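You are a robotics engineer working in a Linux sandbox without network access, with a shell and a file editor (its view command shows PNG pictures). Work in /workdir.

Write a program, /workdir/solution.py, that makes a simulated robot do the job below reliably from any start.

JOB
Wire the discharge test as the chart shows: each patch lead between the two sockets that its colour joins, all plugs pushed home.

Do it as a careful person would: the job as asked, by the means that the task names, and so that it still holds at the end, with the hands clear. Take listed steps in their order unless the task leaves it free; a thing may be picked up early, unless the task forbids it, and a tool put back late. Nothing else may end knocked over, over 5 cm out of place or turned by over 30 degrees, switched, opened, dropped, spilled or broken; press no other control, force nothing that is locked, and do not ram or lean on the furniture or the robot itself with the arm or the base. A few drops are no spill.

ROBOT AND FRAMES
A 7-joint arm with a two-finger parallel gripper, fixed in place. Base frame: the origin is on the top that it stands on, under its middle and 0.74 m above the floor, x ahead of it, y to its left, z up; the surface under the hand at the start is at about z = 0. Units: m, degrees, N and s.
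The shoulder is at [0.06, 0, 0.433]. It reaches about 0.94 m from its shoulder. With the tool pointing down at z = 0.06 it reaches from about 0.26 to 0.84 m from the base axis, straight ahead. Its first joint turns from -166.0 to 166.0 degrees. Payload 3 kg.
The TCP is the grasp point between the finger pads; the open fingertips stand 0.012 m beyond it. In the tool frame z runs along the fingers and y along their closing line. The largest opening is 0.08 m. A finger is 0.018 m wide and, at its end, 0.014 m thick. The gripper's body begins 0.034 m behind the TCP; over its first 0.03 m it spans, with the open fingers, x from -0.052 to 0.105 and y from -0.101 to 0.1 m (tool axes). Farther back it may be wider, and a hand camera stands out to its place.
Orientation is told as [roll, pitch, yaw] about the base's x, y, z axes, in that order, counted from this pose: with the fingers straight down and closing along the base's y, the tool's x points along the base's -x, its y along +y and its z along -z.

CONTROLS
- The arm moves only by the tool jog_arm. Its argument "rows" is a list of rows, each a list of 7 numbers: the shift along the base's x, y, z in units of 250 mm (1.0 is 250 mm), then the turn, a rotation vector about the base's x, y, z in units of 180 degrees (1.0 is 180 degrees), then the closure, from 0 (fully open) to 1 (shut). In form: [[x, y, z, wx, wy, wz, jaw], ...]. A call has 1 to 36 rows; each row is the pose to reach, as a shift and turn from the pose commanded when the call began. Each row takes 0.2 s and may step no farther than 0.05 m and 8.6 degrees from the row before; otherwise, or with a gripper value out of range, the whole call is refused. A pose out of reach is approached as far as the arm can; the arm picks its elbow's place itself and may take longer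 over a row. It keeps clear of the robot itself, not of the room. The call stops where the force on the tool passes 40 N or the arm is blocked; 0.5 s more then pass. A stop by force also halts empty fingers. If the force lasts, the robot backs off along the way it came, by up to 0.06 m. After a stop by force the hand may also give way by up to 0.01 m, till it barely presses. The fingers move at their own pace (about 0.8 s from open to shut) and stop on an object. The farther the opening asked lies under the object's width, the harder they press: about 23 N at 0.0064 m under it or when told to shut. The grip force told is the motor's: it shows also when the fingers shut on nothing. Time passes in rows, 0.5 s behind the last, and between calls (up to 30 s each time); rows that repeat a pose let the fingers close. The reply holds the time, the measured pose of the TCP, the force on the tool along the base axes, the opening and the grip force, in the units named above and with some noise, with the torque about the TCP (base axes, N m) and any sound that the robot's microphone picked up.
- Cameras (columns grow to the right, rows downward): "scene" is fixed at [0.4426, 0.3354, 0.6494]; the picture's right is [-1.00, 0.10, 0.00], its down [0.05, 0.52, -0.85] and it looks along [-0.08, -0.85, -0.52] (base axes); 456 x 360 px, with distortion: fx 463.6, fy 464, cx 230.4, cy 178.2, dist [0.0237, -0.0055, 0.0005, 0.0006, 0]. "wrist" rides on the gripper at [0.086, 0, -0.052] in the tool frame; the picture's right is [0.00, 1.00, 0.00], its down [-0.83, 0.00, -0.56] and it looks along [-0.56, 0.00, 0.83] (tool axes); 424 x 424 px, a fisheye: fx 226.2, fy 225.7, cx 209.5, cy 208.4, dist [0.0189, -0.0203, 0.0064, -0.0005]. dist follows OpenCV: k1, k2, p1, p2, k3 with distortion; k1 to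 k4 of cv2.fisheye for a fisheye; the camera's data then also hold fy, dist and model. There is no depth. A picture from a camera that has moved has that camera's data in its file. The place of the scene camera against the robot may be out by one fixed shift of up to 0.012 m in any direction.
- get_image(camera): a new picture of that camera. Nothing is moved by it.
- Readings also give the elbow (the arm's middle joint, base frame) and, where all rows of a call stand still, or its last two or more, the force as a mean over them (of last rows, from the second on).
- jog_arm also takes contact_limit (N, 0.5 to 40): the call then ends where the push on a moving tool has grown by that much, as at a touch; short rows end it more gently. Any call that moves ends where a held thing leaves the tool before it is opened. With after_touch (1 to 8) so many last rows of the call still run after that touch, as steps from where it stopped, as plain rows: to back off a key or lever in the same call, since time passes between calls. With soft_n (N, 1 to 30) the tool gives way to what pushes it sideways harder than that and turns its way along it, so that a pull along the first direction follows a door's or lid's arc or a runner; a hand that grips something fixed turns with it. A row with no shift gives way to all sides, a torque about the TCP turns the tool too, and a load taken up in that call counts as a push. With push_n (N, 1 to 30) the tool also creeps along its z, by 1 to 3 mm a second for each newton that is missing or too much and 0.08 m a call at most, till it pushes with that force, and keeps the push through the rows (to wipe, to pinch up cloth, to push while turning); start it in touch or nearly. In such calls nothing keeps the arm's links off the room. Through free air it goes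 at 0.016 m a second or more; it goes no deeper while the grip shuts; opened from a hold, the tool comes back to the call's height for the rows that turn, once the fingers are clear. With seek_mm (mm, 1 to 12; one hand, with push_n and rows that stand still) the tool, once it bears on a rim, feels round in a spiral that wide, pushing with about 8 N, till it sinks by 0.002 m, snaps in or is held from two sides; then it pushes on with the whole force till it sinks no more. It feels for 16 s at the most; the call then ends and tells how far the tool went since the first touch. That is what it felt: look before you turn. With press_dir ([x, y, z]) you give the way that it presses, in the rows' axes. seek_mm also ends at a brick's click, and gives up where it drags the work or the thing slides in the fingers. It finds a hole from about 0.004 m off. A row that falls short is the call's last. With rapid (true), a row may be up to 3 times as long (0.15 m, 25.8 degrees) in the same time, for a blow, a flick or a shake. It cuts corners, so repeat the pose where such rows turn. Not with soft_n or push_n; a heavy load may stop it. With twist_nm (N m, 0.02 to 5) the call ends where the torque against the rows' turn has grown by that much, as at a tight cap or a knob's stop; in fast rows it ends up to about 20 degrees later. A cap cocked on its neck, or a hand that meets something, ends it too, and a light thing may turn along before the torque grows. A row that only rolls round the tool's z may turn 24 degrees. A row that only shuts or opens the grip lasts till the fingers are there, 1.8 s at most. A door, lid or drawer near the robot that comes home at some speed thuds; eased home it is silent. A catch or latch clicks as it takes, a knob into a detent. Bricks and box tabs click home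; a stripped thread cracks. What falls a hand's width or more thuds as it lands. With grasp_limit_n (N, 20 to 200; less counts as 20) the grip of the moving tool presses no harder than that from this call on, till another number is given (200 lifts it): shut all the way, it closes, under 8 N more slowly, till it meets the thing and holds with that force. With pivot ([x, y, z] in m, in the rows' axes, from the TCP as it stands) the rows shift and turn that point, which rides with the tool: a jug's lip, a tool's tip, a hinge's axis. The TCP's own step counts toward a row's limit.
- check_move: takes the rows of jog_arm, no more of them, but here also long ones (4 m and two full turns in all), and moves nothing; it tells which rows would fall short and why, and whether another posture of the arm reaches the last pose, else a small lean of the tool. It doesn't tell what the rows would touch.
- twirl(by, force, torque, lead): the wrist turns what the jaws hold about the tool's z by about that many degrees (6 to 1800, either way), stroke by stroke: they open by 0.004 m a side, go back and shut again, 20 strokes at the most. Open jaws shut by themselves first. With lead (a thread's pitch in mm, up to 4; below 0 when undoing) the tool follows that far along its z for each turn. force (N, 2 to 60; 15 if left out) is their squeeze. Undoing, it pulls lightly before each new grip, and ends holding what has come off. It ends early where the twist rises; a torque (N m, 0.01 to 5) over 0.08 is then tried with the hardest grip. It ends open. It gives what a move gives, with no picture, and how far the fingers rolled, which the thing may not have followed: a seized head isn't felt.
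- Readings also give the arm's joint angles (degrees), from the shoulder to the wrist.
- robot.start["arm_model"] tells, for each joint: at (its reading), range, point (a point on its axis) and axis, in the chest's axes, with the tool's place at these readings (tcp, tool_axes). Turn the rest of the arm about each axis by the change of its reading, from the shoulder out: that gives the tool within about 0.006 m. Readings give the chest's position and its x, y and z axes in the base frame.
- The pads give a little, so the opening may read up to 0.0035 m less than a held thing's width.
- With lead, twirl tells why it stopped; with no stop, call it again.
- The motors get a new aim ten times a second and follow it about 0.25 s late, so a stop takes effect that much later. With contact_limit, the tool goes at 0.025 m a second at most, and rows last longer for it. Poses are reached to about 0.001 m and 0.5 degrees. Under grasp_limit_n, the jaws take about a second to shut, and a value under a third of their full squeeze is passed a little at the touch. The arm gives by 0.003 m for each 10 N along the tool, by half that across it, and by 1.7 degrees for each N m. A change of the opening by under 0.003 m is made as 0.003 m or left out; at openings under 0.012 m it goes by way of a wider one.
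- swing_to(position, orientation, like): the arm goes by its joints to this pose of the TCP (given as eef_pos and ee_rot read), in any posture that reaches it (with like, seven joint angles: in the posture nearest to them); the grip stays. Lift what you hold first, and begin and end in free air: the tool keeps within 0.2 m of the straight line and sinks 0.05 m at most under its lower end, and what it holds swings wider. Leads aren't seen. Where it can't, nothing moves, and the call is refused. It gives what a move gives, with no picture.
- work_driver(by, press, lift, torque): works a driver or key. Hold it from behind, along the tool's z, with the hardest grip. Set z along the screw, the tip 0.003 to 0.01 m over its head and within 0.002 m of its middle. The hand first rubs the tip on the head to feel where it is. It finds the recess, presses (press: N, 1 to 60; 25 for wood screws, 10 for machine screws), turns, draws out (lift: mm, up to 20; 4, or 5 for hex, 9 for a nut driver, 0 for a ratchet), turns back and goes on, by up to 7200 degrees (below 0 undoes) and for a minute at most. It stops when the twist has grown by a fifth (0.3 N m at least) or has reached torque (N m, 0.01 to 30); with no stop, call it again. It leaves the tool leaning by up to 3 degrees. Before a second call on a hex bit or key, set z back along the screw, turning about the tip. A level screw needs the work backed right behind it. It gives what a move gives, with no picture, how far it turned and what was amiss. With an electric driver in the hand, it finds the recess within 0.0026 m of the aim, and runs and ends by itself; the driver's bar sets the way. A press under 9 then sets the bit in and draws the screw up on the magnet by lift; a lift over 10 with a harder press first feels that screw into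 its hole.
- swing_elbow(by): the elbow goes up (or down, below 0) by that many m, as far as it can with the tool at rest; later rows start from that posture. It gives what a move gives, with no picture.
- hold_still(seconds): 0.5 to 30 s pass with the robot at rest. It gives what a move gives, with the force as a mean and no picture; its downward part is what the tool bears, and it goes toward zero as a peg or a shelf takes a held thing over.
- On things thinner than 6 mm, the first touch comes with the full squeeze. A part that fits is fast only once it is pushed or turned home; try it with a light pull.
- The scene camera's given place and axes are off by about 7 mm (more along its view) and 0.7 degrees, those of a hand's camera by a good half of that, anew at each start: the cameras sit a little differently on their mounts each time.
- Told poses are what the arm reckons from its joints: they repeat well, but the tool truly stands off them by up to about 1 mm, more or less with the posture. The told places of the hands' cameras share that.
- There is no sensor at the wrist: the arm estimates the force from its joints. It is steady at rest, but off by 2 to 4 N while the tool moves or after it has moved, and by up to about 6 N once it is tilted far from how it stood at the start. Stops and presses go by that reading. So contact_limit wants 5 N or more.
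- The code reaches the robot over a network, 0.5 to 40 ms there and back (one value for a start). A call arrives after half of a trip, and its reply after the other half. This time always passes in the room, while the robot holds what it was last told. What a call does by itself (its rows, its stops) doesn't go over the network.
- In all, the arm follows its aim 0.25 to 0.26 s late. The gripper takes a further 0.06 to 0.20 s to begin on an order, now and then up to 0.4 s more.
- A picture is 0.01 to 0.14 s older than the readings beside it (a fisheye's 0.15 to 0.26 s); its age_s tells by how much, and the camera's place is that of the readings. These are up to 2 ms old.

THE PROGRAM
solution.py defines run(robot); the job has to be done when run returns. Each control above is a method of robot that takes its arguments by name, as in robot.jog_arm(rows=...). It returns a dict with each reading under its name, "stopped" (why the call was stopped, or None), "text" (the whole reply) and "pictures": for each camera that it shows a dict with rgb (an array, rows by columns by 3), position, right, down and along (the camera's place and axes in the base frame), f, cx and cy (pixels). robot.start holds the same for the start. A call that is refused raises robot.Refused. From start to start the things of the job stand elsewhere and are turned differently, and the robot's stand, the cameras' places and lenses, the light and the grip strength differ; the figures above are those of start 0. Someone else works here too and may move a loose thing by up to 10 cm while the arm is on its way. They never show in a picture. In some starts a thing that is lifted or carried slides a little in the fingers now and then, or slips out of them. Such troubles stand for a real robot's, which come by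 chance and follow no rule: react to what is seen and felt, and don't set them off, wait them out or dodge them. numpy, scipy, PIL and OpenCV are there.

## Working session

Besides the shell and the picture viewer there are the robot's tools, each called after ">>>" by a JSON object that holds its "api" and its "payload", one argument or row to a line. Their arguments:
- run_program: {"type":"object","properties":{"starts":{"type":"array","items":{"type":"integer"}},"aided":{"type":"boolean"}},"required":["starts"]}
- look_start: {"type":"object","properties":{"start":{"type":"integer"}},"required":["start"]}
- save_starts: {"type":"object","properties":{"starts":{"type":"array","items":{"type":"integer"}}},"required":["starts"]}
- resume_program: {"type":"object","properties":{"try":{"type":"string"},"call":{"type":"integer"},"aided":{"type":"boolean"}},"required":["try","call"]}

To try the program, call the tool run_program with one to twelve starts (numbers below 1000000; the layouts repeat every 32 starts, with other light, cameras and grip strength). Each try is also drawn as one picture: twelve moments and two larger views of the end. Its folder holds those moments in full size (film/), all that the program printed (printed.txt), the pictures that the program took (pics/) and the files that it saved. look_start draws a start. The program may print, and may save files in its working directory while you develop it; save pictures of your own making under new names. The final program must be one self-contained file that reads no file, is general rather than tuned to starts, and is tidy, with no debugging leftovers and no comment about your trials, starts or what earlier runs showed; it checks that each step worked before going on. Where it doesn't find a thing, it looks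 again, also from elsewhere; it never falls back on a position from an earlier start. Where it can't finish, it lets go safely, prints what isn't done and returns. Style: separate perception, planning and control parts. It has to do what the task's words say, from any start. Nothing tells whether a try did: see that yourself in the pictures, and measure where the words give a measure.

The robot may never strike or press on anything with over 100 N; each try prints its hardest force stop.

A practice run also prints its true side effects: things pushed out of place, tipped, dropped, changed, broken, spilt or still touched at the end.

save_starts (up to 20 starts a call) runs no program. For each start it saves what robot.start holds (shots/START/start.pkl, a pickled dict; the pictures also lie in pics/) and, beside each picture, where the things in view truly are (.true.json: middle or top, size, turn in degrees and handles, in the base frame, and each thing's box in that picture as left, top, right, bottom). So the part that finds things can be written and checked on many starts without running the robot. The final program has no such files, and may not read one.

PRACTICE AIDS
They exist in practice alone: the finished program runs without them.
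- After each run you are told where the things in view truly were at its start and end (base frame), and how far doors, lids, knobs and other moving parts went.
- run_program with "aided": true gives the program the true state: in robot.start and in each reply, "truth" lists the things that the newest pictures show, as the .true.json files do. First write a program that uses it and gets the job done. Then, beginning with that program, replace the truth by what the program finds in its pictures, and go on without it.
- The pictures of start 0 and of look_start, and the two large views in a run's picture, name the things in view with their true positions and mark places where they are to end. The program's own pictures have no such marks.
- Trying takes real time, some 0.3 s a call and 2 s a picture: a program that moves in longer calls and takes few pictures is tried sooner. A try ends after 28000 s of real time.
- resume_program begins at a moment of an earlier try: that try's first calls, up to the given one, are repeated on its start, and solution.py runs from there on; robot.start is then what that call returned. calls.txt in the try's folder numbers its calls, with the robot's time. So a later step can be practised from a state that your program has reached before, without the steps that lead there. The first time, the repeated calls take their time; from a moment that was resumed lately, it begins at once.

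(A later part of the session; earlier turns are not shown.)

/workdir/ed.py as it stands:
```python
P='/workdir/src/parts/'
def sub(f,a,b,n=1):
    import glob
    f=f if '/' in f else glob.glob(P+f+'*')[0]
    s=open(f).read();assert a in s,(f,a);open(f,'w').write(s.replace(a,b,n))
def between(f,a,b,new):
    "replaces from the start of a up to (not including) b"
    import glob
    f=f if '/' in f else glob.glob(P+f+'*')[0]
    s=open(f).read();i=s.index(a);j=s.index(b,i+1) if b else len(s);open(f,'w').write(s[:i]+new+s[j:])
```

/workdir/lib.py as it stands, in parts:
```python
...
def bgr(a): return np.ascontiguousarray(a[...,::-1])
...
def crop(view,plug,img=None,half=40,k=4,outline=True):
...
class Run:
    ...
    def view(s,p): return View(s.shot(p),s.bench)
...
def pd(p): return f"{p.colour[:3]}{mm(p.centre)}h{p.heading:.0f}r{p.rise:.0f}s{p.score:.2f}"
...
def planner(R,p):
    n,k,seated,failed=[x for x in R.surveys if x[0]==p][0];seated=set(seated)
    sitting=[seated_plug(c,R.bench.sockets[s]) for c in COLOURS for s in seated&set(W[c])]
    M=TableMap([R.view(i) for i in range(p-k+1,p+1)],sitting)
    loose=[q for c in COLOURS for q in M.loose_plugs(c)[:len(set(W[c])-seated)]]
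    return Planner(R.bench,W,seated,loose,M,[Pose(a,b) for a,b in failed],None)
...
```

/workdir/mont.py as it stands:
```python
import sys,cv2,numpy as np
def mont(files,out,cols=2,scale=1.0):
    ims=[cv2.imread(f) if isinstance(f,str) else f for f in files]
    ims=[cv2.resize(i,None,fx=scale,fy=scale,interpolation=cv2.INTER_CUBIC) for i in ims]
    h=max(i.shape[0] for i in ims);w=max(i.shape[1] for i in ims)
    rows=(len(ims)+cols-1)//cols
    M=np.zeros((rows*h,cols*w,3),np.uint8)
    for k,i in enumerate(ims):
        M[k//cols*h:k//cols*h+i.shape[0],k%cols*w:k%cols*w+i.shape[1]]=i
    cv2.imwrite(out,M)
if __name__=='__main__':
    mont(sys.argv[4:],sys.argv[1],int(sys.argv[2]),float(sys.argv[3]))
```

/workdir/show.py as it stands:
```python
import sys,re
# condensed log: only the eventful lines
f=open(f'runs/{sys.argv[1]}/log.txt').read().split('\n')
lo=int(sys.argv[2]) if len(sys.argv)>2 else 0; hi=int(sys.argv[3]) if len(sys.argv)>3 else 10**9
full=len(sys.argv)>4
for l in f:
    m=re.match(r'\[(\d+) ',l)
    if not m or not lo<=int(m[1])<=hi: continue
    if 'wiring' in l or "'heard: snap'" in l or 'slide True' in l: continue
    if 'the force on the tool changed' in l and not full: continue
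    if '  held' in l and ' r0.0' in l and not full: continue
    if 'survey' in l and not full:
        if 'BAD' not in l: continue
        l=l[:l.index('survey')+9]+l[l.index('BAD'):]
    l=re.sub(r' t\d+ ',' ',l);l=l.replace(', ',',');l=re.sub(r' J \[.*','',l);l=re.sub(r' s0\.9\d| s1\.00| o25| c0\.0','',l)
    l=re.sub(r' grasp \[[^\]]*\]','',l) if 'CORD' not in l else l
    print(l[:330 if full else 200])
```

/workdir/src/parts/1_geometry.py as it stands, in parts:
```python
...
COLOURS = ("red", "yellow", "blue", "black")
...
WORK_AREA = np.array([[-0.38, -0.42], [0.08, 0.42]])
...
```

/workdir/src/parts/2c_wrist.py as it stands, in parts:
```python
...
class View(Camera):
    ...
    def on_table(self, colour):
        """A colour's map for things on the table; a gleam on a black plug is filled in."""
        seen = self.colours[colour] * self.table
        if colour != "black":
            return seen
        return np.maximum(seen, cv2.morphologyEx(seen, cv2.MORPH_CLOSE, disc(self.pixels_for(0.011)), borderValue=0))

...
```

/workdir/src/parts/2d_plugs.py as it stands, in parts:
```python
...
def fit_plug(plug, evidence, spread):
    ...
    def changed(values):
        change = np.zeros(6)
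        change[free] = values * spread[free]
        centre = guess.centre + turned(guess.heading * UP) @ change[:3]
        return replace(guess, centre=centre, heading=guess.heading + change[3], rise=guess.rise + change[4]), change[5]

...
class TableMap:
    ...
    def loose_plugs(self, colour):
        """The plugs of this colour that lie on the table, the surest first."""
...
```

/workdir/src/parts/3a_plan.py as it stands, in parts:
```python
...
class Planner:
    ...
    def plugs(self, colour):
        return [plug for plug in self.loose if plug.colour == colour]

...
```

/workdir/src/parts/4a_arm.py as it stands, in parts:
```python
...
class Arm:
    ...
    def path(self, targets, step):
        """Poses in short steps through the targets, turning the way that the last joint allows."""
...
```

View /workdir/v/a.png

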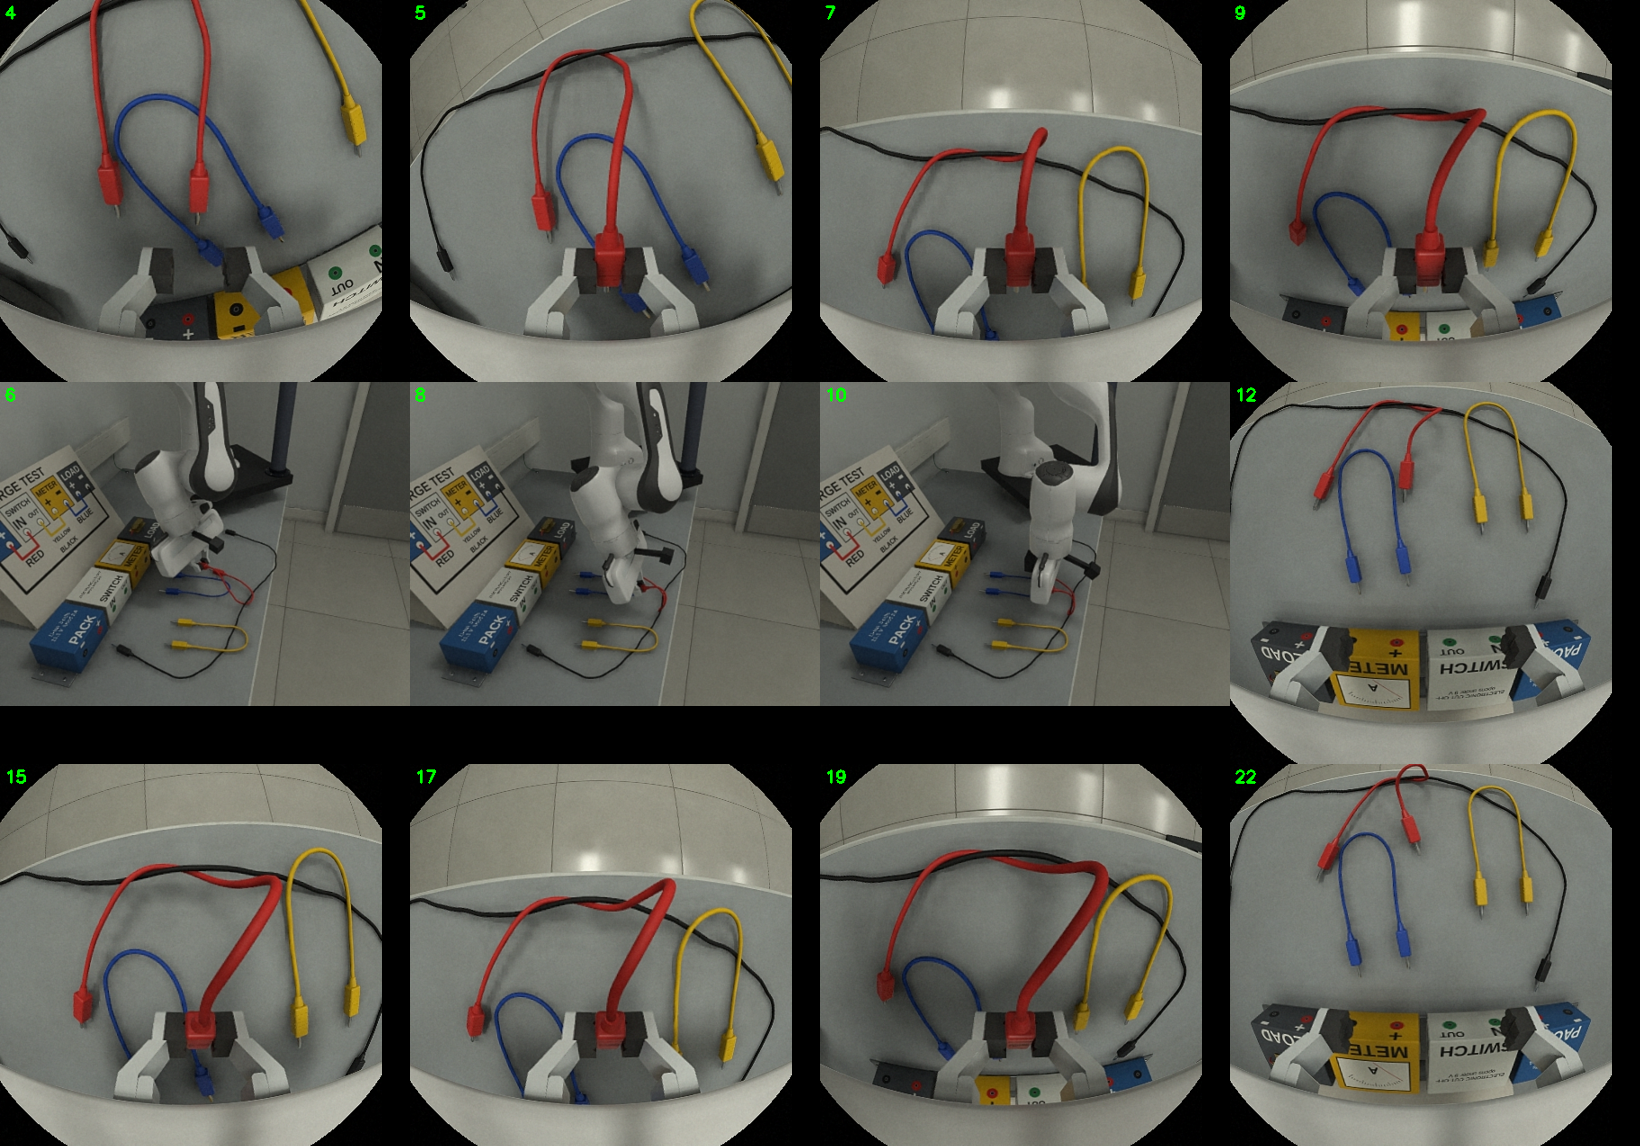

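```bash
cd /workdir && for s in 10 11 12; do echo == $s; python3 show.py 021_start$s | grep -B3 -A1 Setback | cut -c1-190; done; grep -h "  table" runs/021_*/log.txt | cut -c1-100; grep -c "slide False" runs/021_*/log.txt; cat > /tmp/t.py <<'EOF'
exec(open('lib.py').read())
R=Run('021_start2');ims=[]
for p in (55,65,69,89):
    P=planner(R,p);q=[x for x in P.loose if x.colour=='black'][0];print(pd(q))
    v=min(P.table.views,key=lambda v:np.linalg.norm(v.position-q.centre))
    ims+=[crop(v,q,half=45,k=4),crop(v,q,v.on_table('black'),half=45,k=4)]
for p in (51,52,71,72): ims.append(cv2.resize(bgr(R.view(p).rgb),(360,360)))
mont(ims,'v/a.png',4,1)
EOF
python3 /tmp/t.py
```

```text
== 10
[139 p36] STEP blu[-83,-37,7]h-7 y-7 -> [-82,-156] y0 cost 3.5
[156 p40] survey 3 BAD bla[-237,-201,5]h-89s0.87 true bla[-64,-328,7]h-8
[156 p40] STEP bla[-237,-201,5]h-89 s0.87 y91 -> [-240,-188] y180 cost 3.5
[161 p41] PRINT Setback: the jaws stand at 0.0 mm
[169 p44] survey 3 BAD bla[-63,-332,1]h-7r3s0.88 true bla[-64,-328,7]h-8
--
[229 p54] STEP yel[-50,127,8]h-5 y-5 c0.3 -> [-107,125] y0 cost 3.8
[246 p58] survey 3 BAD bla[-244,31,5]h85s0.87 true bla[-17,218,36]h0
[246 p58] STEP bla[-244,31,5]h85 s0.87 y85 -> socket 7 cost 1.0
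[248 p59] PRINT Setback: the plug isn't where it was seen
[255 p62] survey 3 BAD bla[-63,-333,1]h-7r3s0.89 true bla[-64,-328,7]h-8
--
[326 p73]   press True [-17.8 -32.4  45.3] [-0. -1. -2.] 0.0121 31 [(-24,7),(-23,10),(-23,12),(-22,15),(-18,9),(-18,15),(-18,0)]
[334 p76] survey 3 BAD bla[-244,-33,4]h-98s0.89 true bla[-17,218,36]h0
[334 p76] STEP bla[-244,-33,4]h-98 s0.89 y82 -> [-240,0] y180 cost 3.5
[339 p77] PRINT Setback: the jaws stand at 0.0 mm
[347 p80] survey 3 BAD bla[-64,-332,2]h-8r2s0.86 true bla[-64,-328,7]h-9
== 11
[428 p93] STEP red[-213,-20,7]h-45 y-45 c0.2 -> [-107,94] y0 cost 3.2
[445 p97] survey 3 BAD red[-260,60,5]h87s0.86 true red[-203,158,7]h52
[445 p97] STEP red[-260,60,5]h87 s0.86 y87 -> socket 1 cost 2.0
[450 p98] PRINT Setback: the jaws stand at 0.0 mm
[458 p101] STEP red[-202,161,6]h60 s0.84 y60 c0.2 -> socket 1 cost 2.2
== 12
[92 p27] STEP red[-192,-94,7]h-1 y-1 -> [-242,-62] y0 cost 1.6
[109 p31] STEP bla[-50,-203,7]h2 y12 o28 c0.4 -> socket 7 cost 1.4
[118 p33]   held [ 7.8 -0.2 -8.9] r0.7 h0.7 s0.00 guess [ 7.8  0.  -9.6] true [ 5.4  1.  -8.5] 2 1
[118 p33] PRINT Setback: the plug lies badly in the fingers
[129 p36] STEP bla[-67,-122,6]h38 y28 o28 c0.1 -> socket 7 cost 1.1
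[467 t744 p99]   table [-217.9 -264.3   12.7] [-1.  0. -0.]
[416 t637 p79]   table [-249.7 -212.7   12.4] [-0.  0.  1.]
[418 t662 p87]   table [-245.9 -221.5   12.6] [-1.  1.  1.]
[388 t601 p80]   table [-279.2 -236.7   12.5] [-1.  1. -1.]
[410 t647 p84]   table [-294.1 -234.3   12.7] [ 0.  1. -1.]
runs/021_start10/log.txt:0
runs/021_start11/log.txt:0
runs/021_start12/log.txt:0
runs/021_start13/log.txt:0
runs/021_start14/log.txt:1
runs/021_start2/log.txt:2
runs/021_start3/log.txt:1
runs/021_start9/log.txt:0
bla[-202.4, -249.7, 8.3]h-151r0s0.68
bla[-204.1, -250.6, 9.8]h-155r1s0.82
bla[-192.0, -244.2, 9.0]h31r-4s0.79
bla[-213.5, -253.4, 5.8]h-167r-3s0.92
```

View /workdir/v/a.png

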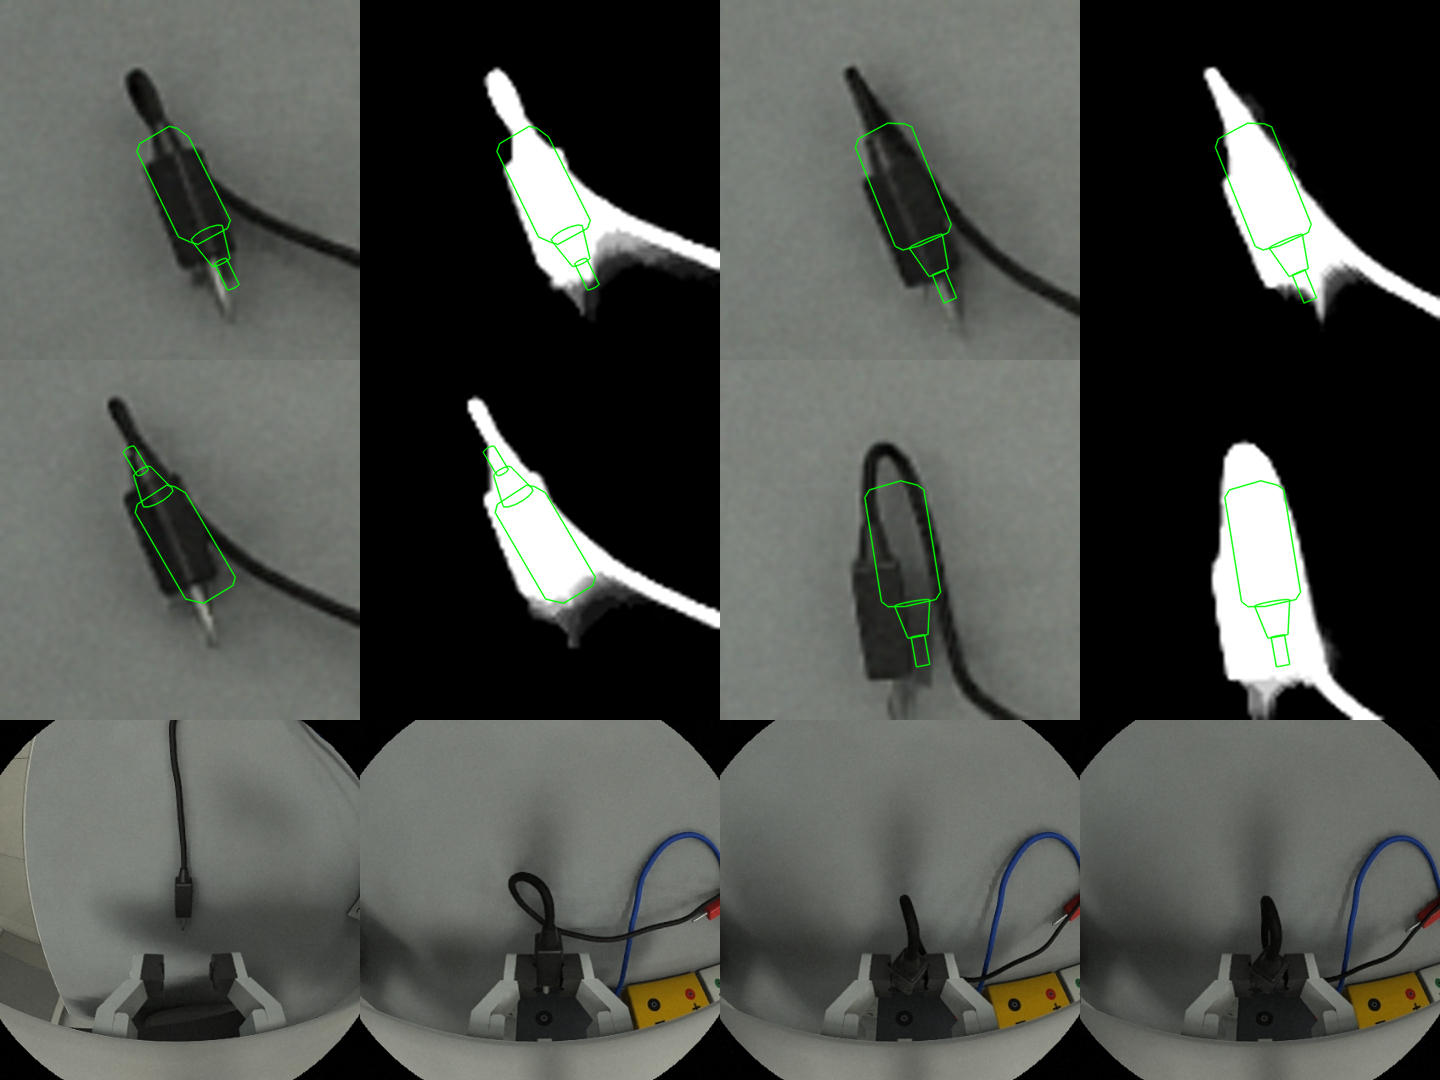

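```bash
cd /workdir && cat > /tmp/t.py <<'EOF'
exec(open('lib.py').read())
ims=[]
for name,p,c in (('021_start10',40,'black'),('021_start10',58,'black'),('021_start10',76,'black'),('021_start11',97,'red')):
    R=Run(name);P=planner(R,p);qs=P.table.loose_plugs(c);print([pd(q) for q in qs])
    for q in qs[:2]:
        v=min(P.table.views,key=lambda v:np.linalg.norm(v.position-q.centre))
        ims+=[crop(v,q,half=45,k=4),crop(v,q,v.colours[c],half=45,k=4,outline=False)]
R=Run('021_start12');ims+=[cv2.resize(bgr(R.view(p).rgb),(360,360)) for p in (32,33,35)]
mont(ims,'v/a.png',4,.9)
EOF
python3 /tmp/t.py
```

```text
['bla[-237.2, -200.5, 5.1]h-89r2s0.87', 'bla[-63.2, -332.5, 1.3]h-7r3s0.84']
['bla[-243.7, 30.8, 4.8]h85r-1s0.87', 'bla[-66.6, -330.8, 2.8]h-6r5s0.83']
['bla[-244.0, -33.3, 3.8]h-98r1s0.89', 'bla[-63.2, -332.0, 1.8]h-7r3s0.88']
['red[-111.2, 91.5, 7.7]h34r1s0.99', 'red[-260.2, 59.8, 4.7]h87r-2s0.86', 'red[-204.9, 158.1, 6.0]h53r0s0.83']
```

View /workdir/v/a.png

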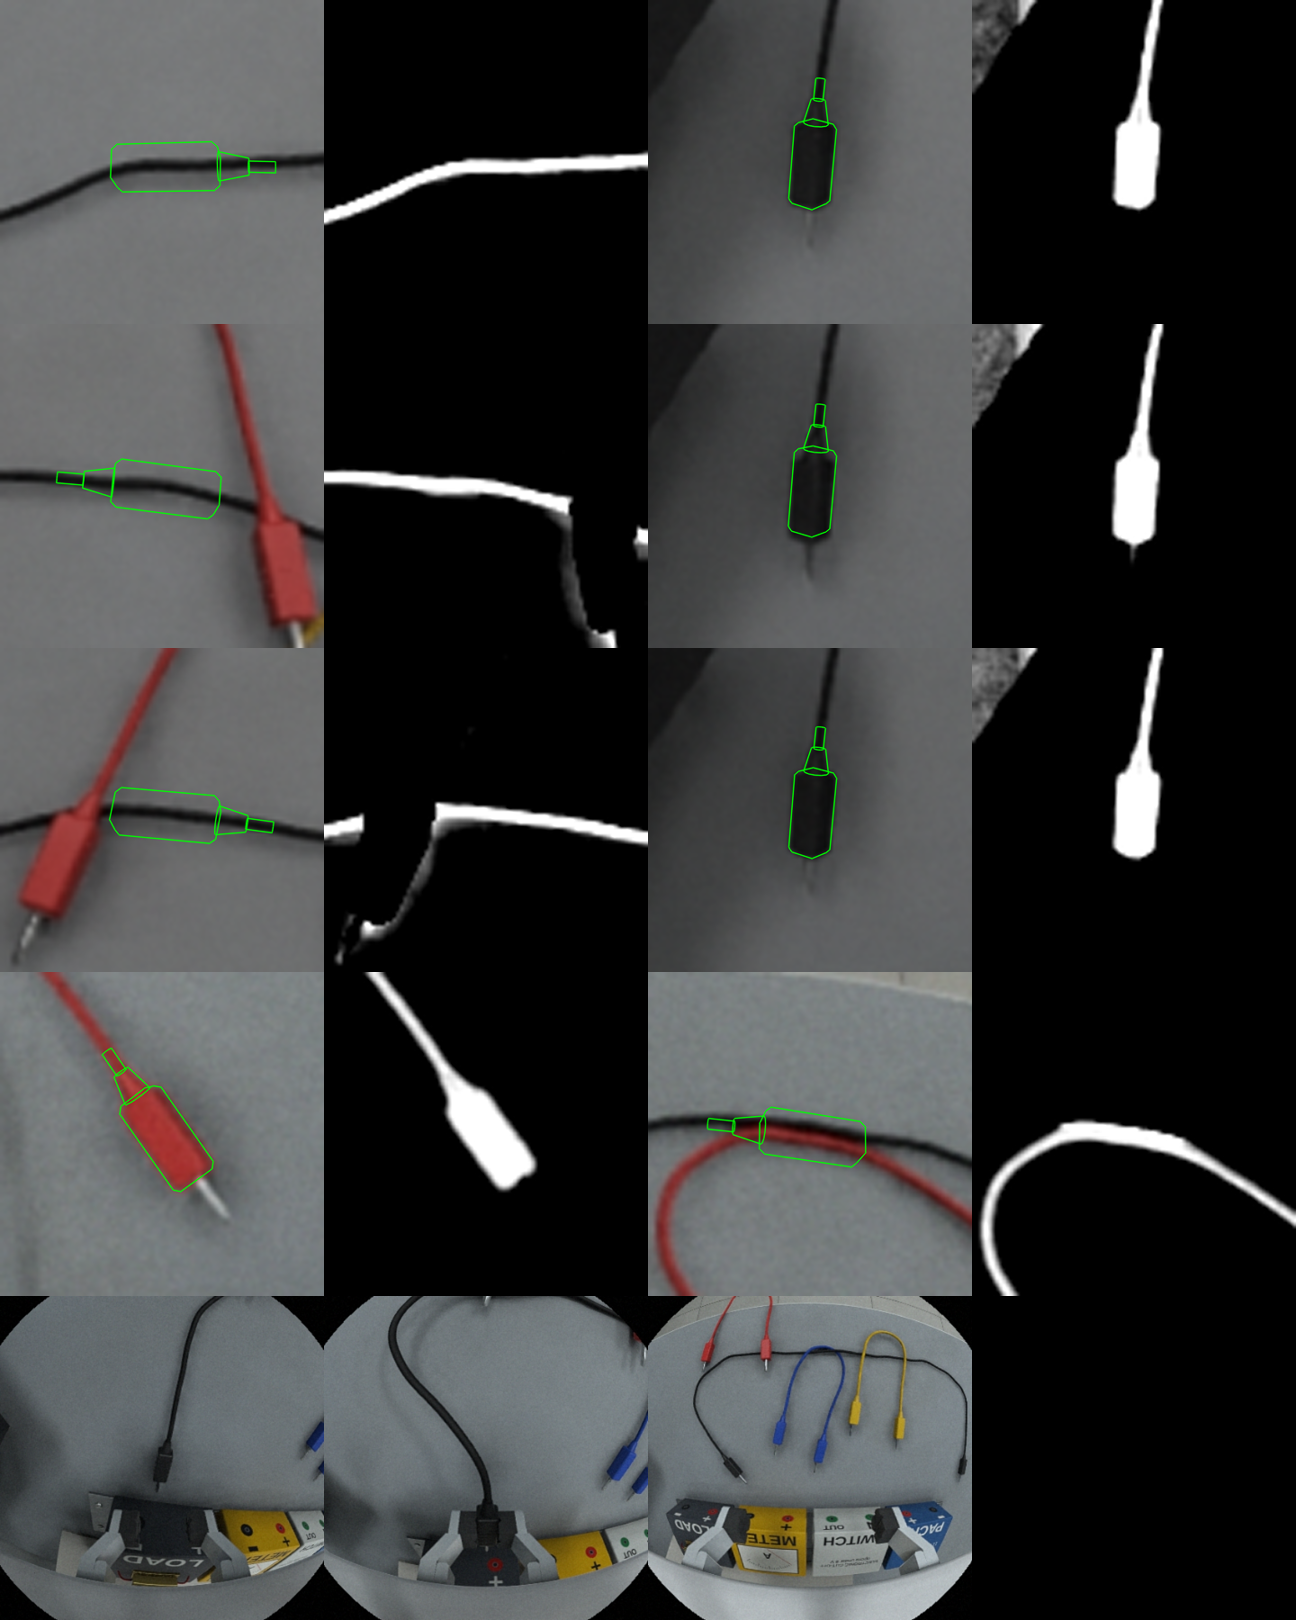

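```bash
cd /workdir && cat > /tmp/e.py <<'EOF'
exec(open('/workdir/ed.py').read())
sub('2d','''        return replace(guess, centre=centre, heading=guess.heading + change[3], rise=guess.rise + change[4]), change[5]''',
'''        swell = np.tanh(change[5])
        return replace(guess, centre=centre, heading=guess.heading + change[3], rise=guess.rise + change[4]), swell''')
EOF
python3 /tmp/e.py; cat > /tmp/t.py <<'EOF'
exec(open('lib.py').read())
for name,p,c in (('021_start10',40,'black'),('021_start10',58,'black'),('021_start10',76,'black'),('021_start11',97,'red')):
    R=Run(name);P=planner(R,p);qs=P.table.loose_plugs(c);print([pd(q) for q in qs])
def bottleneck(M,c,a,b):
    best=0
    for thr in np.arange(.05,1,.05):
        n,L=cv2.connectedComponents((M.colours[c]>thr).astype(np.uint8))
        i,j=[L[tuple(np.round((q.centre[:2]-WORK_AREA[0])/M.CELL).astype(int))] for q in (a,b)]
        if i==j and i>0: best=thr
    return best
for s in range(16):
    c=[d for d in sorted(glob.glob(f'runs/0[12]?_start{s}')) if os.path.exists(d+'/meta.pkl') and int(d[5:8]) in (16,17,18,20,21)]
    R=Run(c[-1][5:]);p=R.surveys[0][0];P=planner(R,p)
    print(s,' '.join(f"{c} {bottleneck(P.table,c,*P.plugs(c)):.2f}" for c in COLOURS[:3] if len(P.plugs(c))==2),[round(q.score,2) for q in P.loose])
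EOF
python3 /tmp/t.py
```

```text
['bla[-63.2, -332.5, 1.3]h-7r3s0.84']
['bla[-66.6, -330.8, 2.8]h-6r5s0.83']
['bla[-63.2, -332.0, 1.8]h-7r3s0.88']
['red[-111.2, 91.5, 7.7]h34r1s0.99', 'red[-204.9, 158.1, 5.9]h53r0s0.83']
0 red 0.75 yellow 0.60 blue 0.70 [0.99, 0.99, 0.87, 0.85, 0.96, 0.95, 0.94, 0.93]
1 red 0.80 yellow 0.75 blue 0.75 [0.99, 0.99, 0.97, 0.96, 0.97, 0.97, 0.98, 0.81]
2 red 0.20 yellow 0.75 blue 0.00 [0.99, 0.99, 0.95, 0.89, 0.98, 0.97, 0.97, 0.95]
3 red 0.90 yellow 0.80 blue 0.00 [0.99, 0.99, 0.97, 0.96, 0.98, 0.97, 0.96, 0.91]
4 red 0.75 yellow 0.75 blue 0.00 [0.99, 0.97, 0.97, 0.97, 0.97, 0.97, 0.97, 0.95]
5 red 0.80 yellow 0.75 blue 0.70 [0.99, 0.97, 0.97, 0.96, 0.97, 0.97, 0.98, 0.92]
6 red 0.75 yellow 0.70 blue 0.75 [1.0, 0.99, 0.96, 0.96, 0.97, 0.96, 0.96, 0.94]
7 red 0.85 yellow 0.80 blue 0.80 [1.0, 1.0, 0.98, 0.98, 0.98, 0.98, 0.96, 0.95]
8 red 0.80 yellow 0.70 blue 0.75 [1.0, 1.0, 0.97, 0.97, 0.97, 0.97, 0.96, 0.88]
9 red 0.80 yellow 0.75 blue 0.75 [1.0, 0.99, 0.97, 0.97, 0.98, 0.97, 0.95, 0.95]
10 red 0.75 yellow 0.70 blue 0.70 [1.0, 1.0, 0.98, 0.98, 0.98, 0.98, 0.95, 0.87]
11 red 0.80 yellow 0.75 blue 0.70 [0.99, 0.99, 0.96, 0.96, 0.97, 0.96, 0.97, 0.92]
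12 red 0.80 yellow 0.50 blue 0.10 [1.0, 1.0, 0.97, 0.97, 0.98, 0.97, 0.97, 0.93]
13 red 0.75 yellow 0.65 blue 0.60 [0.99, 0.97, 0.96, 0.95, 0.97, 0.97, 0.98, 0.91]
14 red 0.90 yellow 0.80 blue 0.80 [1.0, 1.0, 0.98, 0.97, 0.99, 0.98, 0.94, 0.9]
15 red 0.00 yellow 0.85 blue 0.85 [0.97, 0.95, 0.98, 0.98, 0.98, 0.98, 0.96, 0.93]
```

```bash
cd /workdir; ls; wc -l src/parts/*; cat build.sh; cat src/dev.py
```

```text
__pycache__
build.sh
ed.py
exp.py
lib.py
mont.py
pics
pics.py
runs
shots
show.py
solution.py
src
start0
t_ba.py
t_cal.py
t_first.py
t_gap.py
t_hand.py
t_lay.py
t_near.py
t_plan.py
t_plug.py
t_plugs.py
t_rail.py
t_shape.py
t_sim.py
v
  173 src/parts/1_geometry.py
  115 src/parts/2a_view.py
   76 src/parts/2b_sockets.py
  115 src/parts/2c_wrist.py
  223 src/parts/2d_plugs.py
  434 src/parts/3a_plan.py
  126 src/parts/4a_arm.py
  427 src/parts/4b_job.py
 1689 total
#!/bin/bash
cd /workdir
if [ "$1" = final ]; then cat src/parts/*.py > solution.py; else cat src/parts/*.py src/dev.py > solution.py; fi
python3 -m py_compile solution.py && wc -l solution.py

# ---------------- development wrapper (not part of the final program) ----------------
import pickle,time,functools
LOG=open('log.txt','w');META=[];G={}
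def mm(v): return np.round(np.array(v)*1000).astype(int).tolist()
def say(*a):
    arm=G['job'].arm
    print(f"[{G['n']} t{arm.reply['t']:.0f} p{len(META)}]",*a,file=LOG,flush=True)
def tplugs():
    j=G['job'];b=j.eyes.bench;out=[]
    for x in G.get('truth') or []:
        if 'plug' in x['name']:
            h=wrapped(x['yaw']+90-b.frame.heading);rise=x['tilt']-90
            out.append(Plug(x['name'].split()[0],b.frame.from_base(np.array(x['centre']))-.0105*direction(h),h,rise))
    return out
def pd(p): return f"{p.colour[:3]}{mm(p.centre)}h{p.heading:.0f}"+(f"r{p.rise:.0f}" if abs(p.rise)>2 else '')
def near_truth(p):
    c=[q for q in tplugs() if q.colour==p.colour]
    c+=[replace(q,centre=q.along(.021),heading=wrapped(q.heading+180),rise=-q.rise) for q in c]
    return min(c,key=lambda q:np.linalg.norm(q.centre-p.centre)+1e-5*abs(wrapped(q.heading-p.heading))) if c else None
def desc(st):
    if st is None: return None
    return f"{pd(st.plug)} s{st.plug.score:.2f} grasp {mm(st.grasp.pose.position[:2])} y{st.grasp.pose.yaw:.0f}{'' if st.grasp.pose.roll==st.grasp.pose.pitch==0 else f' LEAN{st.grasp.pose.roll},{st.grasp.pose.pitch}'} o{st.grasp.opening*1000:.0f} c{st.grasp.cost:.1f} -> "+(f"socket {st.socket}" if st.socket is not None else f"{mm(st.release.position[:2])} y{st.release.yaw:.0f}")+(' CORD' if st.by_cord else '')+f" cost {st.cost:.1f}"
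class Spy:
    def __init__(s,r): s.r=r;s.start=r.start;s.Refused=r.Refused;G['n']=0;G['truth']=r.start.get('truth')
    def jog_arm(s,**k):
        r=s.r.jog_arm(**k);G['n']+=1
        if r.get('truth'): G['truth']=r['truth']
        extra=[l for l in r['text'].split('\n') if l.startswith(('stopped','heard')) or 'commanded pose' in l or 'out of reach' in l]
        extra=[l[:70] if l.startswith('stopped') else l[-110:] for l in extra]
        if 'job' in G and len(k['rows'])==2: G['F']=(G.get('F') or [])[-6:]+[(round(G['job'].arm.frame.from_base(np.array(r['eef_pos']))[0]*1000),round(G['job'].hand.free_force-(np.array(r['force'])@G['job'].arm.frame.axes)[0]))]
        J=r['joint angles'];G['J']=np.maximum(G.get('J',np.zeros(3)),[abs(J[2]),abs(J[4]),90-J[5]])
        if extra and 'job' in G: say('   !',extra,mm(G['job'].arm.frame.from_base(np.array(r['eef_pos']))),np.round(np.array(r['force'])@G['job'].arm.frame.axes),r['grip_width'])
        return r
    def swing_to(s,**k):
        say('   SWING',np.round(G['job'].arm.reply['joint angles']));return s.r.swing_to(**k)
    def check_move(s,**k):
        G['n']+=1;return s.r.check_move(**k)
    def get_image(s,**k):
        r=s.r.get_image(**k);G['n']+=1
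        if r.get('truth'): G['truth']=r['truth']
        return r
def wrap(owner,name,after):
    f=getattr(owner,name) if owner else globals()[name]
    def g(*a,**k):
        r=f(*a,**k);after(r,*a,**k);return r
    if owner: setattr(owner,name,g)
    else: globals()[name]=g
def _shoot(r,arm,camera='wrist'):
    META.append((G['n'],{k:v for k,v in r.picture.items() if k!='rgb'},r.tcp,r.tool_axes,r.opening,G.get('truth')))
wrap(Arm,'shoot',_shoot)
def _survey(r,eyes,wiring,seated,closely):
    loose,table=r;bad=[]
    for p in loose:
        q=near_truth(p)
        if q is not None and (np.linalg.norm(q.centre-p.centre)>.005 or abs(wrapped(q.heading-p.heading))>6 or p.score<.7): bad.append(pd(p)+f's{p.score:.2f} true '+pd(q))
    say('survey',len(table.views),' '.join(pd(p) for p in loose),*(['  BAD']+bad if bad else []))
    G.setdefault('surveys',[]).append((len(META),len(table.views),sorted(seated),[(p.position,p.yaw) for p in G['job'].failed]))
wrap(Eyes,'survey',_survey)
def _step(r,*a):
    say('STEP',desc(r),'J',np.round(G.pop('J')*[1,1,-1]+[0,0,90]).astype(int).tolist())
    L=open('log.txt').read()
    if L.count('STEP')>CAP[0] or L.count('Setback')>CAP[1]: raise G['job'].arm.robot.Refused('dev cap')
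CAP=(30,5)
wrap(Planner,'next_step',_step)
wrap(Eyes,'seat_gaps',lambda r,*a:say('gaps',{k:round(v*1000,1).item() for k,v in sorted(r.items())}))
wrap(Eyes,'read_wiring',lambda r,*a:say('wiring',r))
wrap(Hand,'choose_rolls',lambda r,h:say('rolls',[int(x) for x in h.rolls]))
def _held(r,view,guess):
    q=near_truth(r);t=G['job'].arm.measured.position
    say('  held',np.round((r.centre-t)*1000,1),f'r{r.rise:.1f} h{r.heading:.1f} s{r.score:.2f} guess',np.round((guess.centre-t)*1000,1),*(['true',np.round((q.centre-t)*1000,1),q.rise,round(q.heading)] if q else []))
wrap(None,'held_plug',_held)
def _in(tag):
    def f(r,h,pose): say('  '+tag,r,np.round((h.arm.measured.position-pose.position)*1000,1),np.round(h.arm.force),f'roll{pose.roll:.0f} pitch{pose.pitch:.0f}')
    return f
wrap(Hand,'slides_in',_in('slide'));wrap(Hand,'feels_way_in',_in('feel'))
wrap(Hand,'feel_table',lambda r,h,p:say('  table',np.round(h.arm.measured.position*1000,1),np.round(h.arm.force)))
wrap(Hand,'press',lambda r,h,*a:say('  press',r,np.round(h.arm.measured.position*1000,1),np.round(h.arm.force),h.arm.width,round(h.arm.reply['grip_force']),G.pop('F',None)))
def _print(*a,**k):
    if 'job' in G: say('PRINT',*a)
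    G['last']=a
_p=print
_run=run
def run(robot):
    global print
    init=Job.__init__
    def i2(s,r): init(s,r);G['job']=s
    Job.__init__=i2
    def pr(*a,**k):
        if 'file' in k: return _p(*a,**k)
        _print(*a)
    print=pr;t0=time.process_time()
    try: _run(Spy(robot))
    finally:
        j=G['job'];b=j.eyes.bench
        if b: say('truth',' '.join(pd(p) for p in tplugs()))
        pickle.dump((b and (b.frame.origin,b.frame.heading,b.sockets,b.mount),META,G.get('surveys')),open('meta.pkl','wb'))
        L=open('log.txt').read()
        _p(*G.get('last',[]),'steps',L.count('STEP'),'setbacks',L.count('Setback'),'t',round(j.arm.reply['t']),'cpu',round(time.process_time()-t0))
```

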